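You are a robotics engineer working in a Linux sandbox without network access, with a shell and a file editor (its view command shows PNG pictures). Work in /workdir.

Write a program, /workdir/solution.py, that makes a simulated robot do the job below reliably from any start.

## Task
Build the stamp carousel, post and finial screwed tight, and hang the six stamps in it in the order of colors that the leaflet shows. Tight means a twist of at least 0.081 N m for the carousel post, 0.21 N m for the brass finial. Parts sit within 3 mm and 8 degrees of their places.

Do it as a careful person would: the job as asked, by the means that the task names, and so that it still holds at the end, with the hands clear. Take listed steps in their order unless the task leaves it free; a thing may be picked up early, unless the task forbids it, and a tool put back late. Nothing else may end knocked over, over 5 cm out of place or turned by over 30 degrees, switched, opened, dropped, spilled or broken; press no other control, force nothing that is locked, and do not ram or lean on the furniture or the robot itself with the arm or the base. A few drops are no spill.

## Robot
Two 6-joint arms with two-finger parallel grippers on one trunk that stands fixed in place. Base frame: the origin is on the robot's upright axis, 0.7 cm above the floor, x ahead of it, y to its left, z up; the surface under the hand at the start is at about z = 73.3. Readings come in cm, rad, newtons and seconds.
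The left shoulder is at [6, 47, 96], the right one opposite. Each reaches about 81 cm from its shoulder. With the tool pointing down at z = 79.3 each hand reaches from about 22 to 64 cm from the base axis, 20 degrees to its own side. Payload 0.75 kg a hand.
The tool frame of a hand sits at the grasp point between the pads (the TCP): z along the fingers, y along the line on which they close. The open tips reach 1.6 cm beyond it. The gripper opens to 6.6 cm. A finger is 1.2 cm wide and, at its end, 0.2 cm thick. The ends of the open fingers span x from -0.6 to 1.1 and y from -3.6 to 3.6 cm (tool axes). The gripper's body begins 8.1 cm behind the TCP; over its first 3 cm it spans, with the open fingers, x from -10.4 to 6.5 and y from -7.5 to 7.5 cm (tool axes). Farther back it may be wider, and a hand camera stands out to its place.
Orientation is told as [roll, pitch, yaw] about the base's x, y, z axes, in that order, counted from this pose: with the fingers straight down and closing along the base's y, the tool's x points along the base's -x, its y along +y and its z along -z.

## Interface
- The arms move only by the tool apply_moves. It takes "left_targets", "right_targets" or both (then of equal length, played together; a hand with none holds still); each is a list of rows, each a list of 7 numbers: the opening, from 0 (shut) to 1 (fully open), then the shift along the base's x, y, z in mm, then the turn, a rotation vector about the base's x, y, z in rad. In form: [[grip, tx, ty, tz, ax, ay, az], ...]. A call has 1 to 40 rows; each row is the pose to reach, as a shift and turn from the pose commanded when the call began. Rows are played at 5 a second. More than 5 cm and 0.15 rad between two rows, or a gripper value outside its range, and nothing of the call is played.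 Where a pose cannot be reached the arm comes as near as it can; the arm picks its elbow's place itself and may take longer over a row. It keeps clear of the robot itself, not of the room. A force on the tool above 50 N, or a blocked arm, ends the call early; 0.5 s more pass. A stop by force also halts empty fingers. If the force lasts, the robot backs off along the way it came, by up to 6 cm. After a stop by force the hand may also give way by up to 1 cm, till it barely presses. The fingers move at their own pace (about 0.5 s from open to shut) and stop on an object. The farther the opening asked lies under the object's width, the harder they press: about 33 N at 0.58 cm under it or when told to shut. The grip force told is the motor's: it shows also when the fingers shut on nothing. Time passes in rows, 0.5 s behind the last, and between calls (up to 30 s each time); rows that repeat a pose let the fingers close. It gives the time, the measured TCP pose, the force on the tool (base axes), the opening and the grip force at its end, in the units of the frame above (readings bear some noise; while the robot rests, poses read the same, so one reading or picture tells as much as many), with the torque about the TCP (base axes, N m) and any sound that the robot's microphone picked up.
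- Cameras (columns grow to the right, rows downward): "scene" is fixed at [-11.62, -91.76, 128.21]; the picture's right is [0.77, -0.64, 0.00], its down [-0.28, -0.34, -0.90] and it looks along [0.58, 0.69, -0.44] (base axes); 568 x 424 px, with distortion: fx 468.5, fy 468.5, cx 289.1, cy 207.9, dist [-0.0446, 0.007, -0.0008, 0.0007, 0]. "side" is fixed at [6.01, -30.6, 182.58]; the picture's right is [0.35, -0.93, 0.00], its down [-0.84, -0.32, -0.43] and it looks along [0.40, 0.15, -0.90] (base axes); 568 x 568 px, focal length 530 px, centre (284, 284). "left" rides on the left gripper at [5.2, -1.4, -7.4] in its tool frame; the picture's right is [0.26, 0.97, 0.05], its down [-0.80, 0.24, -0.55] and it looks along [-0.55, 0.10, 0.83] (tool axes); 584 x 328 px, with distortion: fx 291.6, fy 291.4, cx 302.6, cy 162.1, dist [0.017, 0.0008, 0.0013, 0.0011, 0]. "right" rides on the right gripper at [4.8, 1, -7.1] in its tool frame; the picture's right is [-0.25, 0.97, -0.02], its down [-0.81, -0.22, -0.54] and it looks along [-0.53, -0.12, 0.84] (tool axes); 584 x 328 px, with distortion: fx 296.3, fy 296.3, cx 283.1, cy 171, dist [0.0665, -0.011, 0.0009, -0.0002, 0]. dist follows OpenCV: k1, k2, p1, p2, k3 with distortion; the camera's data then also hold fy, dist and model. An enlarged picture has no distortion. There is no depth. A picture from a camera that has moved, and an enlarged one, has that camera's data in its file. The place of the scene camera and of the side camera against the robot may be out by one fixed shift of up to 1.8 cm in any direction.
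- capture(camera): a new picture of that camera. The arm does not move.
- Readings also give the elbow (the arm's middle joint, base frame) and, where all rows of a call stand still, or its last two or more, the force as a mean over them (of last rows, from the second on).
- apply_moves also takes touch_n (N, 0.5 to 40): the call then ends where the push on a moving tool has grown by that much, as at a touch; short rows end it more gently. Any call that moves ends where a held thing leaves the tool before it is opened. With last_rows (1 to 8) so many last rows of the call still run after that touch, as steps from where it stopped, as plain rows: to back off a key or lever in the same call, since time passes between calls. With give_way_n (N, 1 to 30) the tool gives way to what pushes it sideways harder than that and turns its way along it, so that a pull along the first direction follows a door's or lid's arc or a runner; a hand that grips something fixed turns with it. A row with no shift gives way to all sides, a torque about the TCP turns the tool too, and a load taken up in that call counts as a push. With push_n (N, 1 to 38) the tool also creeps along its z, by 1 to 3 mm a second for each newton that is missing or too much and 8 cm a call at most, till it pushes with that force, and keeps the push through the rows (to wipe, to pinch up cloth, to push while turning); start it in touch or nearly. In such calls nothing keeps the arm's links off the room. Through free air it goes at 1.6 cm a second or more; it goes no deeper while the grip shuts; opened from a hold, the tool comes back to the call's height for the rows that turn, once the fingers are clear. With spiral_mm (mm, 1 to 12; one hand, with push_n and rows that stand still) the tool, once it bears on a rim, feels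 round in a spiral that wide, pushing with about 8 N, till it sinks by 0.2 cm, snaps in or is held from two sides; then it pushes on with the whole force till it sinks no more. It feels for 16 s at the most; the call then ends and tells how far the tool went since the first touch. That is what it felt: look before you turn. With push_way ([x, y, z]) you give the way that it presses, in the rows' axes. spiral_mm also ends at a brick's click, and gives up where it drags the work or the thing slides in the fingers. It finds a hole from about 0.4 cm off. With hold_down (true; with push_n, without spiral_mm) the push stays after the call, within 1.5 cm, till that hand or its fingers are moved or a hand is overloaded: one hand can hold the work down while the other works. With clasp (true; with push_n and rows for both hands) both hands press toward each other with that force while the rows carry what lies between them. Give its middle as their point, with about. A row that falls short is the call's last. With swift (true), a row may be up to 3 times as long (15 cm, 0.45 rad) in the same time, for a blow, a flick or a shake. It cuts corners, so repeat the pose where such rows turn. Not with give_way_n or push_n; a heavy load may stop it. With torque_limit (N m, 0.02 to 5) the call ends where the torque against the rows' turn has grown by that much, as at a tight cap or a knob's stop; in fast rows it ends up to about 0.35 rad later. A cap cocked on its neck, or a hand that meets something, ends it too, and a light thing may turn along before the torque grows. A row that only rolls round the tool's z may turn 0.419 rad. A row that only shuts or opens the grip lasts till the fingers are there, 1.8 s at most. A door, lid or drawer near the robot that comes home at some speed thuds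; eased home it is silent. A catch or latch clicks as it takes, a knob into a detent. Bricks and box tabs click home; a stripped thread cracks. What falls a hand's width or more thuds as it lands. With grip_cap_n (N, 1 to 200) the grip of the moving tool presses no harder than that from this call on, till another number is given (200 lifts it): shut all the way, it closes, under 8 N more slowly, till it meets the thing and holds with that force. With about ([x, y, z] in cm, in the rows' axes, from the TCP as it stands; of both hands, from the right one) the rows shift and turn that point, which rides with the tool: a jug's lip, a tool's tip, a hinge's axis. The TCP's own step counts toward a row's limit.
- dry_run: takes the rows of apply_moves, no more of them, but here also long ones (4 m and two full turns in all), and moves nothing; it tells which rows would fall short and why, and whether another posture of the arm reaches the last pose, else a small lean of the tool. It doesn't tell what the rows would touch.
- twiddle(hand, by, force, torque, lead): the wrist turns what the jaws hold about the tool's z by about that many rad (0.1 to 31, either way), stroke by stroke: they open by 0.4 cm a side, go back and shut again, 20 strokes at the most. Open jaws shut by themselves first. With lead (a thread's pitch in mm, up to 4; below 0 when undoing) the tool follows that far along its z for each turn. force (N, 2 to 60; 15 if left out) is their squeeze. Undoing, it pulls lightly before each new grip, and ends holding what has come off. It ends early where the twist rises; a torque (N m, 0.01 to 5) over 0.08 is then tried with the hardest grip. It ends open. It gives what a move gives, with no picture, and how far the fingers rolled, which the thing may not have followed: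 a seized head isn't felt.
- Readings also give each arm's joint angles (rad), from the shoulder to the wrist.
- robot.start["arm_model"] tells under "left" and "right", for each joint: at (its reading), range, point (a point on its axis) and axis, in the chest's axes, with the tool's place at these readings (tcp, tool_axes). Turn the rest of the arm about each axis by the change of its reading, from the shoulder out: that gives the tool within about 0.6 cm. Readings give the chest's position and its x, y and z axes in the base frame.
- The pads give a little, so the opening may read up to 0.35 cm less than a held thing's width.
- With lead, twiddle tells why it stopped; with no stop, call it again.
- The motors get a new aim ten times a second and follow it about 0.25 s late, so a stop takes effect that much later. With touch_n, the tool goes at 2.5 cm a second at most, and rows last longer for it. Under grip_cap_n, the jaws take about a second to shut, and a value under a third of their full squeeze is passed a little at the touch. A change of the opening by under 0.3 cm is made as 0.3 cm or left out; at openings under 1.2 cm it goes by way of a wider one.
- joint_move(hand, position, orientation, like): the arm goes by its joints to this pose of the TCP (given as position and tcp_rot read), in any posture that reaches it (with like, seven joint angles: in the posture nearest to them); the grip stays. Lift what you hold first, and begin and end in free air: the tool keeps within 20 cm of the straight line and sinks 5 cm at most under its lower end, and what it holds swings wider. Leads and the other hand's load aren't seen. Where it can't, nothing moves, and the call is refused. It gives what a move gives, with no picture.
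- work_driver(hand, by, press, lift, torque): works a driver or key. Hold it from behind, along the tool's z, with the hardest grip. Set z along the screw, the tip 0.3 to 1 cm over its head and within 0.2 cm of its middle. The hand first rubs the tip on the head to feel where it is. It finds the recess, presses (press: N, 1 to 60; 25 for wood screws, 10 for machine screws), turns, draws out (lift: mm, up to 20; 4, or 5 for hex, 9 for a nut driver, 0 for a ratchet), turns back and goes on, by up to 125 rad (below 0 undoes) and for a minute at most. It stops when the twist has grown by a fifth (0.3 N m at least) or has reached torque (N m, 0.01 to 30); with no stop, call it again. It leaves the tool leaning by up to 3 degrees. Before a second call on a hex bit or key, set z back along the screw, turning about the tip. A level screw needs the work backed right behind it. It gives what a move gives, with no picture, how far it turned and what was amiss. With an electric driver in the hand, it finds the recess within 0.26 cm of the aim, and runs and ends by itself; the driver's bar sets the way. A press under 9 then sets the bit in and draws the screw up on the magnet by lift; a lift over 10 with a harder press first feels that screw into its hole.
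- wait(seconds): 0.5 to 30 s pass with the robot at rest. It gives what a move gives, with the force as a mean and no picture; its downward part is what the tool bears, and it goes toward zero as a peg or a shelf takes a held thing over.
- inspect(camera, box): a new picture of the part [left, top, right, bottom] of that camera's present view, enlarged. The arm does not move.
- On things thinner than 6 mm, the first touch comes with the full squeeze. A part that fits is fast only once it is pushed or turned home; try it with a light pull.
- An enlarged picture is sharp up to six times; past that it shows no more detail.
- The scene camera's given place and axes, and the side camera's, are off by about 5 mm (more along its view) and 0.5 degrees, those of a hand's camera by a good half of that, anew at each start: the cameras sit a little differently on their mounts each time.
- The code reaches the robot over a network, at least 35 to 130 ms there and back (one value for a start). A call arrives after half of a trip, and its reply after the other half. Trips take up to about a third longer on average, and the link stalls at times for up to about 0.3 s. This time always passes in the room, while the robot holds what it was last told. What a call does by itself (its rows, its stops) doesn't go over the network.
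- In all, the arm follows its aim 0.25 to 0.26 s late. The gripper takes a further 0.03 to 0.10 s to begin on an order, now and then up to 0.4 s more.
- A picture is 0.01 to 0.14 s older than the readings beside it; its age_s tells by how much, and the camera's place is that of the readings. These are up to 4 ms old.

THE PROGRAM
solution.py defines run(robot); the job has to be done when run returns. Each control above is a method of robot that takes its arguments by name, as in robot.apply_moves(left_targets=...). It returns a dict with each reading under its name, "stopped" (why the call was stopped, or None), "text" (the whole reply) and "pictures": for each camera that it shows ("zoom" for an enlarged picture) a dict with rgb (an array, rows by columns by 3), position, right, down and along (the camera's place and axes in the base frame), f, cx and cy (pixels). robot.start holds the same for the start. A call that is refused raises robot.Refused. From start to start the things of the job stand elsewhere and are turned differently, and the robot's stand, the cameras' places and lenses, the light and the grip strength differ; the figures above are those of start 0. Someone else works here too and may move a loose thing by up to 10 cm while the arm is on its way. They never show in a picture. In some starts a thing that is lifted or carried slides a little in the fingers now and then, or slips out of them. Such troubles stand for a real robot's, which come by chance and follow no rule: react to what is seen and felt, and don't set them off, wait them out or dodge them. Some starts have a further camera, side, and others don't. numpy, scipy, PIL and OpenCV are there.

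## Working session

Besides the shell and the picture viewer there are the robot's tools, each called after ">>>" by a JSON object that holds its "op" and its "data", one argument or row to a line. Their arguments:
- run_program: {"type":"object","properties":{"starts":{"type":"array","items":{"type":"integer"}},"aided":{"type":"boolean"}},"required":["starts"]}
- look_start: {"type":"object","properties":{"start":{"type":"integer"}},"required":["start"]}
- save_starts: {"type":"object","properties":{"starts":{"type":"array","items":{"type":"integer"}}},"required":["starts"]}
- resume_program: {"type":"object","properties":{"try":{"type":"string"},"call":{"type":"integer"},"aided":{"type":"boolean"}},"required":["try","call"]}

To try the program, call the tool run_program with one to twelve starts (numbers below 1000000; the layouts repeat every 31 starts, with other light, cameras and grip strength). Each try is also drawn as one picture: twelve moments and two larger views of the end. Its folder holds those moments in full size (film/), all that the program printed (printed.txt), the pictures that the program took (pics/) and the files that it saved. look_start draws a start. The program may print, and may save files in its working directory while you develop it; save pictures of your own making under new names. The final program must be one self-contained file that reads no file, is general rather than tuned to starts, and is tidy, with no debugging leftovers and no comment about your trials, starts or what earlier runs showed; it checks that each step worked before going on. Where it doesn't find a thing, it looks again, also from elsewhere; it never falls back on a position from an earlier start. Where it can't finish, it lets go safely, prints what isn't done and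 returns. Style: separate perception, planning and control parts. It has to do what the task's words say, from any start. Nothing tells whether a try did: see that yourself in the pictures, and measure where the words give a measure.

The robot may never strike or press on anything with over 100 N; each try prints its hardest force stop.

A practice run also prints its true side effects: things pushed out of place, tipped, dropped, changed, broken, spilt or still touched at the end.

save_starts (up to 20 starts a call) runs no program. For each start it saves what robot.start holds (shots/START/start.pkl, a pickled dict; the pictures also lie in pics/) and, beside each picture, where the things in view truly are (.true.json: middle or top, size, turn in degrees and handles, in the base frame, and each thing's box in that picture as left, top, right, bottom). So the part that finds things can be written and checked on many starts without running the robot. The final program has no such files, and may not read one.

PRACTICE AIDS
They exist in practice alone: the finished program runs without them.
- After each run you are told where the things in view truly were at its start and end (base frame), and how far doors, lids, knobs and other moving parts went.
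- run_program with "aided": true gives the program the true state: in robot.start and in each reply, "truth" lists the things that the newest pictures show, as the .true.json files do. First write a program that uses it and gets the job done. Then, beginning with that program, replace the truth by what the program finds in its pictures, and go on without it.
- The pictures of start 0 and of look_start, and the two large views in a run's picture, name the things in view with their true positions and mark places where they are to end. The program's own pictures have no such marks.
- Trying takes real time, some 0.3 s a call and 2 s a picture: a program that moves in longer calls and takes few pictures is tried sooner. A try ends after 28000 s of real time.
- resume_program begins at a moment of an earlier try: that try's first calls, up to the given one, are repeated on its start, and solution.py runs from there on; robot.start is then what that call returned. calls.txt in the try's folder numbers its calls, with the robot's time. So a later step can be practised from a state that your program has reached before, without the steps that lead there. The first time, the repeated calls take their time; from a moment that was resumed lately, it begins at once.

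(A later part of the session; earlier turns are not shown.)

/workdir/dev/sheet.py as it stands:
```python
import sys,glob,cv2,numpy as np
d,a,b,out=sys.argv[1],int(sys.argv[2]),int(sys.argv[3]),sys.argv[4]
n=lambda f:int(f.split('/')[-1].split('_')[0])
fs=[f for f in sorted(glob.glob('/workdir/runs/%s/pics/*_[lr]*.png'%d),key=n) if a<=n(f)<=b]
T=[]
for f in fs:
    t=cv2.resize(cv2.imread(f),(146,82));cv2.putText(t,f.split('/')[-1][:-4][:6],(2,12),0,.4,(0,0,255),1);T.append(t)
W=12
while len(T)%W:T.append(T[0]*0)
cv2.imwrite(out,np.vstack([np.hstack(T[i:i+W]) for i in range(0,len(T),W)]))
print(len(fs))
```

>>> {"op": "run_program", "data": {
  "starts": [122,123,124,125,126,127,128,129,130,147,153,184]
}}

```text
start 122: the program ran to its end; ended at 1917 s after 1299 calls; force stops 0; side effects: none; picture: runs/062_start122/film.png
truly, at the start (base frame, cm): carousel foot middle [40.2, -6.2, 75.5], turned 174.0 degrees; stamp holder disc middle [45.7, -31.8, 75.2], turned -127.0 degrees; white office stamp middle [32.9, 30.0, 77.8], turned -52.0 degrees; yellow office stamp middle [27.8, 20.4, 77.8], turned -147.0 degrees; green office stamp middle [29.2, 6.4, 77.2], turned -72.0 degrees; blue office stamp middle [26.8, 30.7, 77.8], turned -68.0 degrees; red office stamp middle [40.0, 10.0, 77.8], turned 6.0 degrees; black office stamp middle [19.5, 18.6, 77.2], turned -145.0 degrees; carousel post middle [37.3, -38.4, 80.5], turned -105.0 degrees; brass finial middle [32.1, -54.3, 75.5], turned 109.0 degrees; stamp board middle [36.5, 20.9, 74.3], turned -88.0 degrees; carousel leaflet middle [63.5, -7.2, 87.3], turned -86.0 degrees; carousel board middle [42.3, -47.0, 74.7], turned -87.0 degrees
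truly, at the end (base frame, cm): carousel foot middle [27.3, -8.2, 75.5], turned 170.0 degrees; stamp holder disc middle [27.3, -8.1, 86.7], turned -99.0 degrees; white office stamp middle [22.8, -9.8, 85.3], turned -69.0 degrees; yellow office stamp middle [26.5, -12.8, 85.3], turned -10.0 degrees; green office stamp middle [31.0, -11.2, 85.3], turned -129.0 degrees; blue office stamp middle [31.9, -6.4, 85.3], turned -70.0 degrees; red office stamp middle [28.1, -3.4, 85.3], turned -9.0 degrees; black office stamp middle [23.6, -5.1, 85.3], turned -129.0 degrees; carousel post middle [27.3, -8.2, 82.2], turned -45.0 degrees; brass finial middle [27.3, -8.2, 88.3], turned 54.0 degrees; carousel board middle [42.3, -47.0, 74.7], turned -87.0 degrees; stamp board middle [36.7, 20.9, 74.3], turned -88.0 degrees
Trouble: the left arm stopped: left hand out of reach, approached as far as the arm can.
Trouble: the left arm stopped: left hand out of reach, approached as far as the arm can.
Trouble: the left arm stopped: left hand out of reach, approached as far as the arm can.
Trouble: the left arm stopped: left hand out of reach, approached as far as the arm can.
The carousel is built and the stamps hang in it.

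start 123: the program ran to its end; ended at 1703 s after 1212 calls; force stops 0; side effects: none; picture: runs/062_start123/film.png
truly, at the start (base frame, cm): carousel foot middle [52.2, 1.2, 75.7], turned 111.0 degrees; stamp holder disc middle [49.7, -36.7, 75.6], turned 24.0 degrees; white office stamp middle [36.4, 15.0, 77.5], turned -12.0 degrees; yellow office stamp middle [46.6, 12.3, 75.4], turned 19.0 degrees; green office stamp middle [37.5, 27.2, 77.5], turned -93.0 degrees; blue office stamp middle [67.7, 25.8, 77.5], turned -52.0 degrees; red office stamp middle [51.6, 27.0, 78.0], turned -5.0 degrees; black office stamp middle [56.3, 41.1, 77.5], turned 152.0 degrees; carousel post middle [39.8, -20.8, 80.9], turned 94.0 degrees; brass finial middle [44.8, -22.3, 75.7], turned 128.0 degrees; stamp board middle [53.6, 27.2, 74.5], turned -100.0 degrees; carousel board middle [47.8, -29.9, 74.9], turned -87.0 degrees
truly, at the end (base frame, cm): carousel foot middle [38.8, -6.7, 75.7], turned 52.0 degrees; stamp holder disc middle [38.8, -6.7, 87.4], turned 6.0 degrees; white office stamp middle [36.7, -11.4, 86.0], turned -25.0 degrees; yellow office stamp middle [41.7, -10.8, 86.0], turned 35.0 degrees; green office stamp middle [43.8, -6.2, 86.0], turned -84.0 degrees; blue office stamp middle [40.9, -2.1, 86.0], turned -25.0 degrees; red office stamp middle [35.9, -2.7, 86.0], turned 37.0 degrees; black office stamp middle [33.8, -7.3, 86.0], turned 96.0 degrees; carousel post middle [38.8, -6.7, 82.7], turned 77.0 degrees; brass finial middle [38.8, -6.7, 89.1], turned -113.0 degrees; carousel board middle [47.8, -29.9, 74.9], turned -87.0 degrees; stamp board middle [53.6, 27.2, 74.5], turned -100.0 degrees
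Trouble: the finial is not where it was seen.
The carousel is built and the stamps hang in it.

start 124: the program ran to its end; ended at 1596 s after 1035 calls; force stops 0; side effects: none; picture: runs/062_start124/film.png
truly, at the start (base frame, cm): carousel foot middle [41.5, -10.5, 74.8], turned -56.0 degrees; stamp holder disc middle [53.7, -54.1, 74.7], turned -151.0 degrees; red office stamp middle [44.6, -0.1, 74.4], turned 147.0 degrees; yellow office stamp middle [51.8, 17.9, 74.4], turned 98.0 degrees; green office stamp middle [54.3, 22.9, 76.6], turned -153.0 degrees; blue office stamp middle [53.2, 29.7, 76.6], turned 101.0 degrees; white office stamp middle [41.7, 15.1, 77.2], turned 178.0 degrees; black office stamp middle [31.6, 7.0, 77.2], turned 109.0 degrees; carousel post middle [37.3, -43.5, 80.2], turned -133.0 degrees; brass finial middle [28.4, -44.3, 74.2], turned 45.0 degrees; stamp board middle [36.3, 14.6, 73.6], turned -79.0 degrees; carousel leaflet middle [65.5, -14.5, 86.5], turned -87.0 degrees
truly, at the end (base frame, cm): carousel foot middle [30.3, -9.7, 74.8], turned -68.0 degrees; stamp holder disc middle [30.3, -9.7, 86.9], turned -105.0 degrees; red office stamp middle [29.0, -14.7, 85.5], turned 165.0 degrees; yellow office stamp middle [34.0, -13.3, 85.5], turned 45.0 degrees; green office stamp middle [35.4, -8.3, 85.5], turned 106.0 degrees; blue office stamp middle [31.6, -4.7, 85.5], turned -15.0 degrees; white office stamp middle [26.7, -6.1, 85.5], turned -135.0 degrees; black office stamp middle [25.4, -11.1, 85.5], turned -75.0 degrees; carousel post middle [30.3, -9.7, 82.1], turned -172.0 degrees; brass finial middle [30.3, -9.7, 88.7], turned 132.0 degrees; carousel board middle [46.8,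 -51.5, 74.0], turned -94.0 degrees
Trouble: the right arm stopped: stopped in row 8 (right hand): the held thing left the tool; the commanded pose is now the measured one.
The carousel is built and the stamps hang in it.

start 125: the program ran to its end; ended at 1686 s after 1129 calls; force stops 0; side effects: none; picture: runs/062_start125/film.png
truly, at the start (base frame, cm): carousel foot middle [45.9, -0.9, 75.8], turned 128.0 degrees; stamp holder disc middle [62.9, -37.3, 75.7], turned 1.0 degrees; red office stamp middle [50.8, 31.6, 78.3], turned -109.0 degrees; yellow office stamp middle [42.1, 30.3, 78.3], turned 105.0 degrees; green office stamp middle [29.2, 38.0, 77.7], turned 162.0 degrees; blue office stamp middle [45.8, 37.7, 78.3], turned -136.0 degrees; white office stamp middle [32.3, 20.9, 77.7], turned -140.0 degrees; black office stamp middle [51.4, 18.7, 77.7], turned -131.0 degrees; carousel post middle [41.4, -24.6, 81.4], turned 139.0 degrees; brass finial middle [38.1, -25.3, 75.8], turned 16.0 degrees; stamp board middle [48.1, 31.7, 74.5], turned -84.0 degrees; carousel leaflet middle [73.9, 6.6, 87.5], turned -84.0 degrees; carousel board middle [51.5, -32.7, 75.0], turned -86.0 degrees
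truly, at the end (base frame, cm): carousel foot middle [37.7, -6.0, 75.8], turned 116.0 degrees; stamp holder disc middle [37.6, -6.0, 88.4], turned 26.0 degrees; red office stamp middle [37.2, -11.4, 86.8], turned 175.0 degrees; yellow office stamp middle [42.0, -9.0, 86.8], turned 56.0 degrees; green office stamp middle [42.4, -3.6, 86.8], turned -65.0 degrees; blue office stamp middle [38.0, -0.7, 86.8], turned 176.0 degrees; white office stamp middle [33.2, -3.0, 86.8], turned -123.0 degrees; black office stamp middle [32.8, -8.3, 86.8], turned -64.0 degrees; carousel post middle [37.7, -6.0, 83.3], turned 64.0 degrees; brass finial middle [37.7, -6.0, 90.2], turned -118.0 degrees; stamp board middle [48.1, 31.7, 74.5], turned -84.0 degrees; carousel board middle [51.6, -32.7, 75.0], turned -86.0 degrees
Trouble: the foot is not where it was seen.
Trouble: the post is not in the fingers.
Trouble: the post is not in the fingers.
The carousel is built and the stamps hang in it.

start 126: the program ran to its end; ended at 1449 s after 979 calls; force stops 0; side effects: none; picture: runs/062_start126/film.png
truly, at the start (base frame, cm): carousel foot middle [45.2, -9.0, 75.2], turned -59.0 degrees; stamp holder disc middle [54.8, -46.7, 75.1], turned 25.0 degrees; red office stamp middle [59.3, 23.5, 77.6], turned -28.0 degrees; yellow office stamp middle [35.5, 15.8, 74.9], turned -101.0 degrees; green office stamp middle [54.4, 24.8, 77.6], turned 67.0 degrees; blue office stamp middle [55.8, 11.0, 77.6], turned -28.0 degrees; white office stamp middle [52.4, 34.8, 77.0], turned 143.0 degrees; black office stamp middle [33.0, 13.5, 77.0], turned 13.0 degrees; carousel post middle [36.5, -37.3, 80.4], turned 108.0 degrees; brass finial middle [58.8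, -34.8, 74.7], turned -19.0 degrees; stamp board middle [50.1, 18.0, 74.0], turned -88.0 degrees; carousel board middle [42.5, -44.1, 74.5], turned -83.0 degrees; carousel leaflet middle [74.6, -11.6, 87.0], turned -88.0 degrees
truly, at the end (base frame, cm): carousel foot middle [37.0, -6.5, 75.2], turned -68.0 degrees; stamp holder disc middle [37.0, -6.5, 86.9], turned 83.0 degrees; red office stamp middle [36.4, -11.5, 85.5], turned -7.0 degrees; yellow office stamp middle [41.0, -9.4, 85.5], turned 53.0 degrees; green office stamp middle [41.5, -4.4, 85.5], turned -67.0 degrees; blue office stamp middle [37.6, -1.5, 85.5], turned -6.0 degrees; white office stamp middle [33.0, -3.5, 85.5], turned 53.0 degrees; black office stamp middle [32.4, -8.4, 85.5], turned 112.0 degrees; carousel post middle [37.0, -6.5, 82.2], turned 18.0 degrees; brass finial middle [37.0, -6.5, 88.6], turned -95.0 degrees; carousel board middle [42.5, -44.1, 74.5], turned -83.0 degrees
The carousel is built and the stamps hang in it.

start 127: the program ran to its end; ended at 1330 s after 884 calls; force stops 0; side effects: none; picture: runs/062_start127/film.png
truly, at the start (base frame, cm): carousel foot middle [45.2, -14.6, 76.0], turned 91.0 degrees; stamp holder disc middle [49.4, -38.9, 75.9], turned 87.0 degrees; red office stamp middle [30.3, 7.6, 77.9], turned 56.0 degrees; yellow office stamp middle [56.4, 9.7, 77.9], turned 8.0 degrees; green office stamp middle [36.7, 21.9, 78.5], turned 84.0 degrees; blue office stamp middle [35.5, 27.9, 78.5], turned 104.0 degrees; white office stamp middle [38.6, 34.5, 78.5], turned 36.0 degrees; black office stamp middle [55.7, 26.2, 77.9], turned -58.0 degrees; carousel post middle [34.7, -34.2, 81.6], turned -174.0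 degrees; brass finial middle [32.8, -27.6, 76.1], turned -54.0 degrees; stamp board middle [40.8, 25.0, 74.7], turned -87.0 degrees; carousel board middle [42.2, -41.5, 75.2], turned -96.0 degrees; carousel leaflet middle [71.9, -6.8, 87.7], turned -87.0 degrees
truly, at the end (base frame, cm): carousel foot middle [33.4, -7.7, 76.0], turned 78.0 degrees; stamp holder disc middle [33.3, -7.7, 88.4], turned 111.0 degrees; red office stamp middle [30.0, -11.7, 86.9], turned 143.0 degrees; yellow office stamp middle [35.2, -12.6, 86.9], turned 20.0 degrees; green office stamp middle [38.5, -8.5, 86.9], turned -101.0 degrees; blue office stamp middle [36.7, -3.6, 86.9], turned 141.0 degrees; white office stamp middle [31.5, -2.7, 86.9], turned 20.0 degrees; black office stamp middle [28.1, -6.8, 86.9], turned -99.0 degrees; carousel post middle [33.4, -7.7, 83.4], turned -115.0 degrees; brass finial middle [33.4, -7.7, 90.2], turned 145.0 degrees; carousel board middle [42.2, -41.5, 75.2], turned -96.0 degrees; stamp board middle [40.8, 25.0, 74.7], turned -87.0 degrees
The carousel is built and the stamps hang in it.

start 128: the program ran to its end; ended at 1304 s after 864 calls; force stops 0; side effects: none; picture: runs/062_start128/film.png
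truly, at the start (base frame, cm): carousel foot middle [46.1, -9.4, 76.1], turned 108.0 degrees; stamp holder disc middle [46.1, -43.6, 75.9], turned 42.0 degrees; white office stamp middle [49.8, 17.0, 78.5], turned 34.0 degrees; yellow office stamp middle [30.0, 26.6, 78.5], turned -141.0 degrees; green office stamp middle [42.1, 11.6, 78.5], turned -73.0 degrees; blue office stamp middle [48.5, 26.6, 78.5], turned 177.0 degrees; red office stamp middle [42.7, 19.1, 78.5], turned -30.0 degrees; black office stamp middle [27.9, 19.5, 78.5], turned -1.0 degrees; carousel post middle [32.1, -32.2, 81.5], turned 63.0 degrees; brass finial middle [34.9, -39.9, 76.1], turned -29.0 degrees; stamp board middle [39.4, 22.0, 74.8], turned -50.0 degrees; carousel board middle [38.9, -42.8, 75.3], turned -101.0 degrees; carousel leaflet middle [69.4, -7.9, 87.8], turned -89.0 degrees
truly, at the end (base frame, cm): carousel foot middle [31.7, -5.8, 76.1], turned 89.0 degrees; stamp holder disc middle [31.7, -5.7, 88.2], turned 84.0 degrees; white office stamp middle [31.1, -10.9, 86.7], turned -6.0 degrees; yellow office stamp middle [35.8, -8.8, 86.7], turned 54.0 degrees; green office stamp middle [36.4, -3.6, 86.7], turned -66.0 degrees; blue office stamp middle [32.3, -0.6, 86.7], turned 174.0 degrees; red office stamp middle [27.5, -2.7, 86.7], turned -127.0 degrees; black office stamp middle [26.9, -7.8, 86.7], turned 115.0 degrees; carousel post middle [31.7, -5.8, 83.3], turned 144.0 degrees; brass finial middle [31.7, -5.8, 90.0], turned -3.0 degrees; carousel board middle [38.9, -42.8, 75.3], turned -101.0 degrees; stamp board middle [39.4, 22.0, 74.8], turned -49.0 degrees
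The carousel is built and the stamps hang in it.

start 129: the program ran to its end; ended at 1332 s after 898 calls; force stops 0; side effects: none; picture: runs/062_start129/film.png
truly, at the start (base frame, cm): carousel foot middle [46.9, -15.6, 76.4], turned 84.0 degrees; stamp holder disc middle [55.7, -47.9, 76.2], turned 174.0 degrees; red office stamp middle [56.0, 7.4, 78.2], turned -15.0 degrees; yellow office stamp middle [32.9, 8.4, 78.8], turned -173.0 degrees; green office stamp middle [45.7, 9.6, 78.8], turned 113.0 degrees; blue office stamp middle [28.3, 21.9, 76.0], turned -79.0 degrees; white office stamp middle [44.7, 15.0, 78.8], turned -136.0 degrees; black office stamp middle [41.9, -2.4, 76.0], turned -3.0 degrees; carousel post middle [39.0, -37.0, 82.0], turned 51.0 degrees; brass finial middle [42.9, -35.2, 76.4], turned -43.0 degrees; stamp board middle [42.8, 12.7, 75.1], turned -91.0 degrees
truly, at the end (base frame, cm): carousel foot middle [35.3, -14.2, 76.4], turned 72.0 degrees; stamp holder disc middle [35.3, -14.2, 88.9], turned -154.0 degrees; red office stamp middle [30.5, -16.6, 87.4], turned -65.0 degrees; yellow office stamp middle [35.0, -19.5, 87.4], turned 176.0 degrees; green office stamp middle [39.8, -17.2, 87.4], turned 57.0 degrees; blue office stamp middle [40.1, -11.9, 87.4], turned 116.0 degrees; white office stamp middle [35.7, -8.9, 87.4], turned 177.0 degrees; black office stamp middle [30.8, -11.2, 87.4], turned 56.0 degrees; carousel post middle [35.3, -14.2, 83.9], turned 42.0 degrees; brass finial middle [35.3, -14.2, 90.8], turned -18.0 degrees; carousel board middle [47.5, -44.5, 75.5], turned -84.0 degrees
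The carousel is built and the stamps hang in it.

start 130: the program ran to its end; ended at 1611 s after 1153 calls; force stops 0; side effects: none; picture: runs/062_start130/film.png
truly, at the start (base frame, cm): carousel foot middle [43.0, -22.3, 75.6], turned -106.0 degrees; stamp holder disc middle [48.7, -43.3, 75.5], turned 154.0 degrees; red office stamp middle [52.5, 23.5, 77.4], turned 122.0 degrees; yellow office stamp middle [31.2, 8.5, 77.4], turned 121.0 degrees; green office stamp middle [49.8, 16.6, 78.0], turned 138.0 degrees; blue office stamp middle [32.1, 20.1, 78.0], turned -164.0 degrees; white office stamp middle [39.7, 2.6, 78.0], turned 111.0 degrees; black office stamp middle [29.9, 29.3, 77.4], turned -36.0 degrees; carousel post middle [37.6, -41.8, 80.9], turned 67.0 degrees; brass finial middle [43.4, -55.8, 75.7], turned 109.0 degrees; stamp board middle [42.4, 14.9, 74.4], turned -71.0 degrees; carousel board middle [44.3, -50.7, 74.9], turned -83.0 degrees; carousel leaflet middle [72.1, -4.8, 87.4], turned -85.0 degrees
truly, at the end (base frame, cm): carousel foot middle [33.5, -9.7, 75.6], turned -129.0 degrees; stamp holder disc middle [33.6, -9.6, 87.4], turned -166.0 degrees; red office stamp middle [32.2, -14.5, 86.0], turned 165.0 degrees; yellow office stamp middle [37.0, -13.2, 86.0], turned -136.0 degrees; green office stamp middle [38.4, -8.5, 86.0], turned 105.0 degrees; blue office stamp middle [35.0, -4.9, 86.0], turned 163.0 degrees; white office stamp middle [30.1, -6.0, 86.0], turned -135.0 degrees; black office stamp middle [28.7, -10.8, 86.0], turned 103.0 degrees; carousel post middle [33.5, -9.7, 82.7], turned -10.0 degrees; brass finial middle [33.5, -9.7, 89.1], turned 176.0 degrees; carousel board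 middle [44.3, -50.7, 74.9], turned -83.0 degrees
The carousel is built and the stamps hang in it.

start 147: the program ran to its end; ended at 3536 s after 2244 calls; force stops 0; side effects: none; picture: runs/062_start147/film.png
truly, at the start (base frame, cm): carousel foot middle [52.6, -2.7, 75.1], turned -118.0 degrees; stamp holder disc middle [67.0, -38.0, 74.9], turned -25.0 degrees; red office stamp middle [40.7, 21.7, 76.9], turned -107.0 degrees; yellow office stamp middle [55.5, 42.0, 77.5], turned 161.0 degrees; green office stamp middle [53.4, 15.7, 76.9], turned -102.0 degrees; blue office stamp middle [46.2, 41.5, 77.5], turned -124.0 degrees; white office stamp middle [54.0, 24.1, 77.5], turned -52.0 degrees; black office stamp middle [62.7, 40.8, 77.5], turned -70.0 degrees; carousel post middle [50.0, -25.1, 80.5], turned -73.0 degrees; brass finial middle [69.6, -22.1, 75.1], turned 19.0 degrees; stamp board middle [56.6, 30.9, 73.8], turned -85.0 degrees; carousel board middle [58.6, -31.3, 74.3], turned -89.0 degrees
truly, at the end (base frame, cm): carousel foot middle [44.4, -10.0, 75.1], turned -148.0 degrees; stamp holder disc middle [44.4, -10.0, 87.2], turned -34.0 degrees; red office stamp middle [44.0, -15.2, 85.8], turned -4.0 degrees; yellow office stamp middle [48.7, -12.9, 85.8], turned -125.0 degrees; green office stamp middle [49.0, -7.7, 85.8], turned -164.0 degrees; blue office stamp middle [44.7, -4.8, 85.8], turned -4.0 degrees; white office stamp middle [40.0, -7.1, 85.8], turned -124.0 degrees; black office stamp middle [39.7, -12.2, 85.8], turned -65.0 degrees; carousel post middle [44.4, -10.0, 82.3], turned 62.0 degrees; brass finial middle [44.4, -10.0, 89.0], turned 106.0 degrees; stamp board middle [56.6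, 30.9, 73.8], turned -85.0 degrees; carousel board middle [58.7, -31.2, 74.3], turned -89.0 degrees
Trouble: the green stamp does not sit well.
Trouble: the green stamp does not sit well.
Trouble: the green stamp does not sit well.
Trouble: the green stamp does not sit well.
Trouble: the green stamp does not sit well.
Trouble: the green stamp does not sit well.
Trouble: the green stamp does not sit well.
Not done: hang the green stamp.

start 153: the program ran to its end; ended at 1916 s after 1376 calls; force stops 1, the hardest at 50 N; side effects: sc black is still touched; picture: runs/062_start153/film.png
truly, at the start (base frame, cm): carousel foot middle [40.2, -6.2, 75.5], turned 174.0 degrees; stamp holder disc middle [45.7, -31.9, 75.2], turned -127.0 degrees; white office stamp middle [32.9, 30.0, 77.8], turned -52.0 degrees; yellow office stamp middle [27.8, 20.4, 77.8], turned -147.0 degrees; green office stamp middle [29.2, 6.4, 77.2], turned -72.0 degrees; blue office stamp middle [26.8, 30.7, 77.8], turned -68.0 degrees; red office stamp middle [40.0, 9.9, 77.8], turned 6.0 degrees; black office stamp middle [19.5, 18.6, 77.2], turned -145.0 degrees; carousel post middle [37.3, -38.4, 80.5], turned -105.0 degrees; brass finial middle [32.1, -54.3, 75.5], turned 109.0 degrees; carousel leaflet middle [63.5, -7.3, 87.3], turned -86.0 degrees; stamp board middle [36.5, 20.9, 74.3], turned -88.0 degrees
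truly, at the end (base frame, cm): carousel foot middle [24.8, -8.6, 75.5], turned 162.0 degrees; stamp holder disc middle [24.7, -8.7, 86.7], turned -98.0 degrees; white office stamp middle [32.9, 30.0, 77.8], turned -52.0 degrees; yellow office stamp middle [24.0, -13.4, 85.3], turned 172.0 degrees; green office stamp middle [28.5, -11.6, 85.3], turned 52.0 degrees; blue office stamp middle [26.8, 30.7, 77.8], turned -68.0 degrees; red office stamp middle [40.0, 9.9, 77.8], turned 6.0 degrees; black office stamp middle [19.0, 18.8, 79.3], turned -143.0 degrees; carousel post middle [24.8, -8.6, 82.2], turned 166.0 degrees; brass finial middle [24.8, -8.6, 88.3], turned 64.0 degrees; stamp board middle [36.5, 20.9, 74.3], turned -88.0 degrees; carousel board middle [42.2, -47.0, 74.7], turned -87.0 degrees
OutOfReach: there is no way to take the white stamp to its place.
OutOfReach: there is no way to take the white stamp to its place.
OutOfReach: there is no way to take the white stamp to its place.
OutOfReach: there is no way to take the white stamp to its place.
OutOfReach: there is no way to take the white stamp to its place.
OutOfReach: there is no way to take the white stamp to its place.
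OutOfReach: there is no way to take the white stamp to its place.
Trouble: the left arm stopped: left hand out of reach, approached as far as the arm can.
Trouble: the left arm stopped: left hand out of reach, approached as far as the arm can.
Trouble: the left arm stopped: left hand out of reach, approached as far as the arm can.
Trouble: the left arm stopped: left hand out of reach, approached as far as the arm can.
Trouble: the left arm stopped: left hand out of reach, approached as far as the arm can.
Trouble: the left arm stopped: left hand out of reach, approached as far as the arm can.
Trouble: the left arm stopped: left hand out of reach, approached as far as the arm can.
Trouble: the left arm stopped: left hand out of reach, approached as far as the arm can.
Trouble: the left arm stopped: left hand out of reach, approached as far as the arm can.
Trouble: the left arm stopped: left hand out of reach, approached as far as the arm can.
Not done: hang the white stamp; get the hands clear; hang the black stamp; hang the red stamp; hang the blue stamp; try post and finial for tightness; look the stamps over.

start 184: the program ran to its end; ended at 1902 s after 1321 calls; force stops 0; side effects: none; picture: runs/062_start184/film.png
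truly, at the start (base frame, cm): carousel foot middle [40.2, -6.2, 75.5], turned 174.0 degrees; stamp holder disc middle [45.7, -31.9, 75.2], turned -127.0 degrees; white office stamp middle [32.9, 30.0, 77.8], turned -52.0 degrees; yellow office stamp middle [27.8, 20.4, 77.8], turned -147.0 degrees; green office stamp middle [29.2, 6.4, 77.2], turned -72.0 degrees; blue office stamp middle [26.8, 30.7, 77.8], turned -68.0 degrees; red office stamp middle [40.0, 9.9, 77.8], turned 6.0 degrees; black office stamp middle [19.5, 18.6, 77.2], turned -145.0 degrees; carousel post middle [37.3, -38.4, 80.5], turned -105.0 degrees; brass finial middle [32.1, -54.3, 75.5], turned 109.0 degrees; stamp board middle [36.5, 20.9, 74.3], turned -88.0 degrees; carousel leaflet middle [63.5, -7.3, 87.3], turned -86.0 degrees; carousel board middle [42.3, -47.0, 74.7], turned -87.0 degrees
truly, at the end (base frame, cm): carousel foot middle [28.0, -8.4, 75.5], turned 175.0 degrees; stamp holder disc middle [28.0, -8.4, 86.7], turned -94.0 degrees; white office stamp middle [23.7, -10.4, 85.3], turned 118.0 degrees; yellow office stamp middle [27.6, -13.1, 85.3], turned -4.0 degrees; green office stamp middle [31.9, -11.1, 85.3], turned 56.0 degrees; blue office stamp middle [32.3, -6.2, 85.3], turned -64.0 degrees; red office stamp middle [28.3, -3.6, 85.3], turned -5.0 degrees; black office stamp middle [24.0, -5.6, 85.3], turned 56.0 degrees; carousel post middle [28.0, -8.4, 82.2], turned -52.0 degrees; brass finial middle [28.0, -8.4, 88.3], turned 59.0 degrees; carousel board middle [42.3, -47.0, 74.7], turned -87.0 degrees; stamp board middle [36.5, 20.9, 74.3], turned -88.0 degrees
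Trouble: the left arm stopped: left hand out of reach, approached as far as the arm can.
Trouble: the left arm stopped: left hand out of reach, approached as far as the arm can.
Trouble: the left arm stopped: left hand out of reach, approached as far as the arm can.
Trouble: the left arm stopped: left hand out of reach, approached as far as the arm can.
The carousel is built and the stamps hang in it.
```

```bash
cd /workdir/dev; cp ../solution.py final_062.py; python3 sheet.py 062_start147 600 1500 /workdir/view/s147.png; python3 sheet.py 062_start153 800 3000 /workdir/view/s153.png; sed -n 1,60p src/10_geom.py | head -5; grep -n -A135 "^class Kinematics" ../solution.py
```

```text
177
176
# ======================================================================================
# Geometry
# ======================================================================================

def norm(vector):
143:class Kinematics:
144-    """One arm: waist, shoulder, elbow and a roll-pitch-roll wrist. Works on arrays of postures, too."""
145-
146-    JOINTS = [0, 1, 3, 4, 5, 6]
147-
148-    def __init__(self, model, chest):
149-        points = np.array(model["point"]) + chest
150-        self.limits = np.array(model["range"])[self.JOINTS]
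151-        self.mirror = np.sign(model["axis"][0][2])
152-        self.shoulder = points[1]
153-        upper = points[3] - points[1]
154-        self.upper_arm = norm(upper)
155-        self.crook = np.arctan2(upper @ heading(self.mirror * model["at"][0]), upper[2]) - model["at"][1]
156-        self.forearm = norm(points[5] - points[3])
157-        self.hand = norm(np.array(model["tcp"]) + chest - points[5])
158-
159-    def _forearm_axes(self, q):
160-        return axis_turns(2, self.mirror * q[..., 0]) @ axis_turns(1, q[..., 1] + q[..., 2])
161-
162-    def elbow_and_wrist(self, q):
163-        upper = axis_turns(2, self.mirror * q[..., 0]) @ axis_turns(1, q[..., 1] + self.crook)
164-        elbow = self.shoulder + self.upper_arm * upper[..., 2]
165-        return elbow, elbow + self.forearm * self._forearm_axes(q)[..., 2]
166-
167-    def forward(self, q):
168-        q = np.asarray(q, float)
169-        pose = np.zeros(q.shape[:-1] + (4, 4))
170-        pose[..., :3, :3] = (self._forearm_axes(q) @ axis_turns(2, self.mirror * q[..., 3])
171-                             @ axis_turns(1, q[..., 4]) @ axis_turns(2, self.mirror * q[..., 5]))
172-        pose[..., :3, 3] = self.elbow_and_wrist(q)[1] + self.hand * pose[..., :3, 2]
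173-        pose[..., 3, 3] = 1
174-        return pose
175-
176-    def solve(self, pose):
177-        """Joint angles for a tool pose, with the elbow up and the wrist bent its usual way."""
178-        wrist = pose[..., :3, 3] - self.hand * pose[..., :3, 2] - self.shoulder
179-        a, b, reach = self.upper_arm, self.forearm, norm(wrist)
180-        bend = np.arccos(np.clip((reach ** 2 - a * a - b * b) / (2 * a * b), -1, 1))
181-        q = np.zeros(pose.shape[:-2] + (6,))
182-        q[..., 0] = self.mirror * np.arctan2(wrist[..., 1], wrist[..., 0])
183-        q[..., 1] = np.arccos(wrist[..., 2] / reach) - np.arctan2(b * np.sin(bend), a + b * np.cos(bend)) - self.crook
184-        q[..., 2] = bend + self.crook
185-        rest = np.swapaxes(self._forearm_axes(q), -1, -2) @ pose[..., :3, :3]
186-        q[..., 3] = self.mirror * np.arctan2(rest[..., 1, 2], rest[..., 0, 2])
187-        q[..., 4] = np.arccos(np.clip(rest[..., 2, 2], -1, 1))
188-        q[..., 5] = self.mirror * np.arctan2(rest[..., 2, 1], -rest[..., 2, 0])
189-        return q
190-
191-    def slack(self, q):
192-        """How far a posture is from the joints' ends and from a straight elbow or wrist; negative if too near."""
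193-        room = np.minimum(q - self.limits[:, 0], self.limits[:, 1] - q).min(axis=-1)
194-        return np.min([room - 0.12, q[..., 2] - self.crook - 0.42, q[..., 4] - 0.25], axis=0)
195-
196-    def jacobian(self, q, point):
197-        """Shift of a point of the tool's frame, and turn of the tool, for a small turn of each joint."""
198-        here, moved = self.forward(q), self.forward(q + 1e-5 * np.eye(6))
199-        shift = moved[:, :3, :3] @ point + moved[:, :3, 3] - place(here, point)
200-        return np.hstack([shift, rotation_vector(moved[:, :3, :3] @ here[:3, :3].T)]).T / 1e-5
201-
202-
203-# ======================================================================================
204-# Geometry: the shapes of the parts and of the hand
205-# ======================================================================================
206-
207-class Solid:
208-    """A union of convex pieces, each given by its corners."""
209-
210-    def __init__(self, pieces):
211-        planes = [np.unique(ConvexHull(piece).equations.round(4), axis=0) for piece in pieces]
212-        self.corners = np.vstack(pieces)
213-        self.planes = np.vstack(planes)
214-        self.firsts = np.cumsum([0] + [len(own) for own in planes[:-1]])
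215-
216-    def _heights(self, points):
217-        return points @ self.planes[:, :3].T + self.planes[:, 3]
218-
219-    def distance(self, points):
220-        """A lower bound of each point's distance from the solid; negative inside."""
221-        return np.maximum.reduceat(self._heights(points), self.firsts, axis=-1).min(axis=-1)
222-
223-    def hides(self, eye, points, margin):
224-        """Whether the solid, grown by the margin, lies between the eye and each point."""
225-        here, there = self._heights(points) - margin, self._heights(eye) - margin
226-        crossing = here / np.where(here == there, 1.0, here - there)
227-        enters = np.where(here > 0, np.where(there < 0, crossing, 2.0), 0.0)
228-        leaves = np.where((here <= 0) & (there > 0), crossing, 1.0)
229-        return (np.maximum.reduceat(enters, self.firsts, axis=-1)
230-                < np.minimum.reduceat(leaves, self.firsts, axis=-1)).any(axis=-1)
231-
232-
233-def box(xs, ys, zs):
234-    return np.array(list(itertools.product(xs, ys, zs)), float)
235-
236-
237-@functools.lru_cache(maxsize=None)
238-def hand_solid(opening):
239-    """The gripper in its tool frame."""
240-    sections = [(1.62, -0.15, 0.9, 0.0, 0.2), (-3.1, -2.2, 2.05, 0.5, 2.6),
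241-                (-4.5, -2.85, 2.95, 0.65, 2.85), (-7.2, -2.1, 2.1, 0.8, 2.85)]
242-    fingers = [np.vstack([box((x0, x1), side * (opening / 2 + np.array([y0, y1])), [z])
243-                          for z, x0, x1, y0, y1 in run])
244-               for side in (-1, 1) for run in (sections[:2], sections[1:])]
245-    wrist = np.vstack([box((-4.7, 4.7), (-2, 2), (-21, -12.5)), box((-2, 2), (-4.7, 4.7), (-21, -12.5))])
246-    return Solid(fingers + [box((-1.9, 1.9), (-7.6, 7.6), (-9.7, -7.2)), box((-4, 2.5), (-3, 3), (-13, -8.4)),
247-                            box((-10.8, -4), (-2.5, 2.5), (-13.8, -9.4)), wrist])
248-
249-
250-HAND_CAMERA = Solid([box((2, 6.7), (-2.6, 2.6), (-9.4, -6.8))])
251-
252-
253-def circle(count):
254-    angles = np.arange(count) * 2 * np.pi / count
255-    return np.column_stack([np.cos(angles), np.sin(angles)])
256-
257-
258-def loft(outline, profile):
259-    """Rings of points: an outline, scaled and raised by each (factor, height) of the profile."""
260-    return np.array([[(factor * x, factor * y, z) for x, y in outline] for factor, z in profile])
261-
262-
263-def lathe(*profile):
264-    return loft(circle(72 if max(radius for radius, _ in profile) > 3 else 36), profile)
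265-
266-
267-def slab(length, width, low, high):
268-    return loft(np.array([(1, 1), (-1, 1), (-1, -1), (1, -1)]) * [length / 2, width / 2], [(1, low), (1, high)])
269-
270-
271-class Shape:
272-    """A part at its usual size, about its z axis with its underside at z = 0. `faint` pieces show few edges."""
273-
274-    def __init__(self, *plain, faint=()):
275-        lofts, edges = [*plain, *faint], []
276-        for rings in lofts:
277-            onward = np.roll(rings, -1, axis=1)
278-            walls = unit(np.cross((onward - rings)[:-1], np.diff(rings, axis=0)))
```

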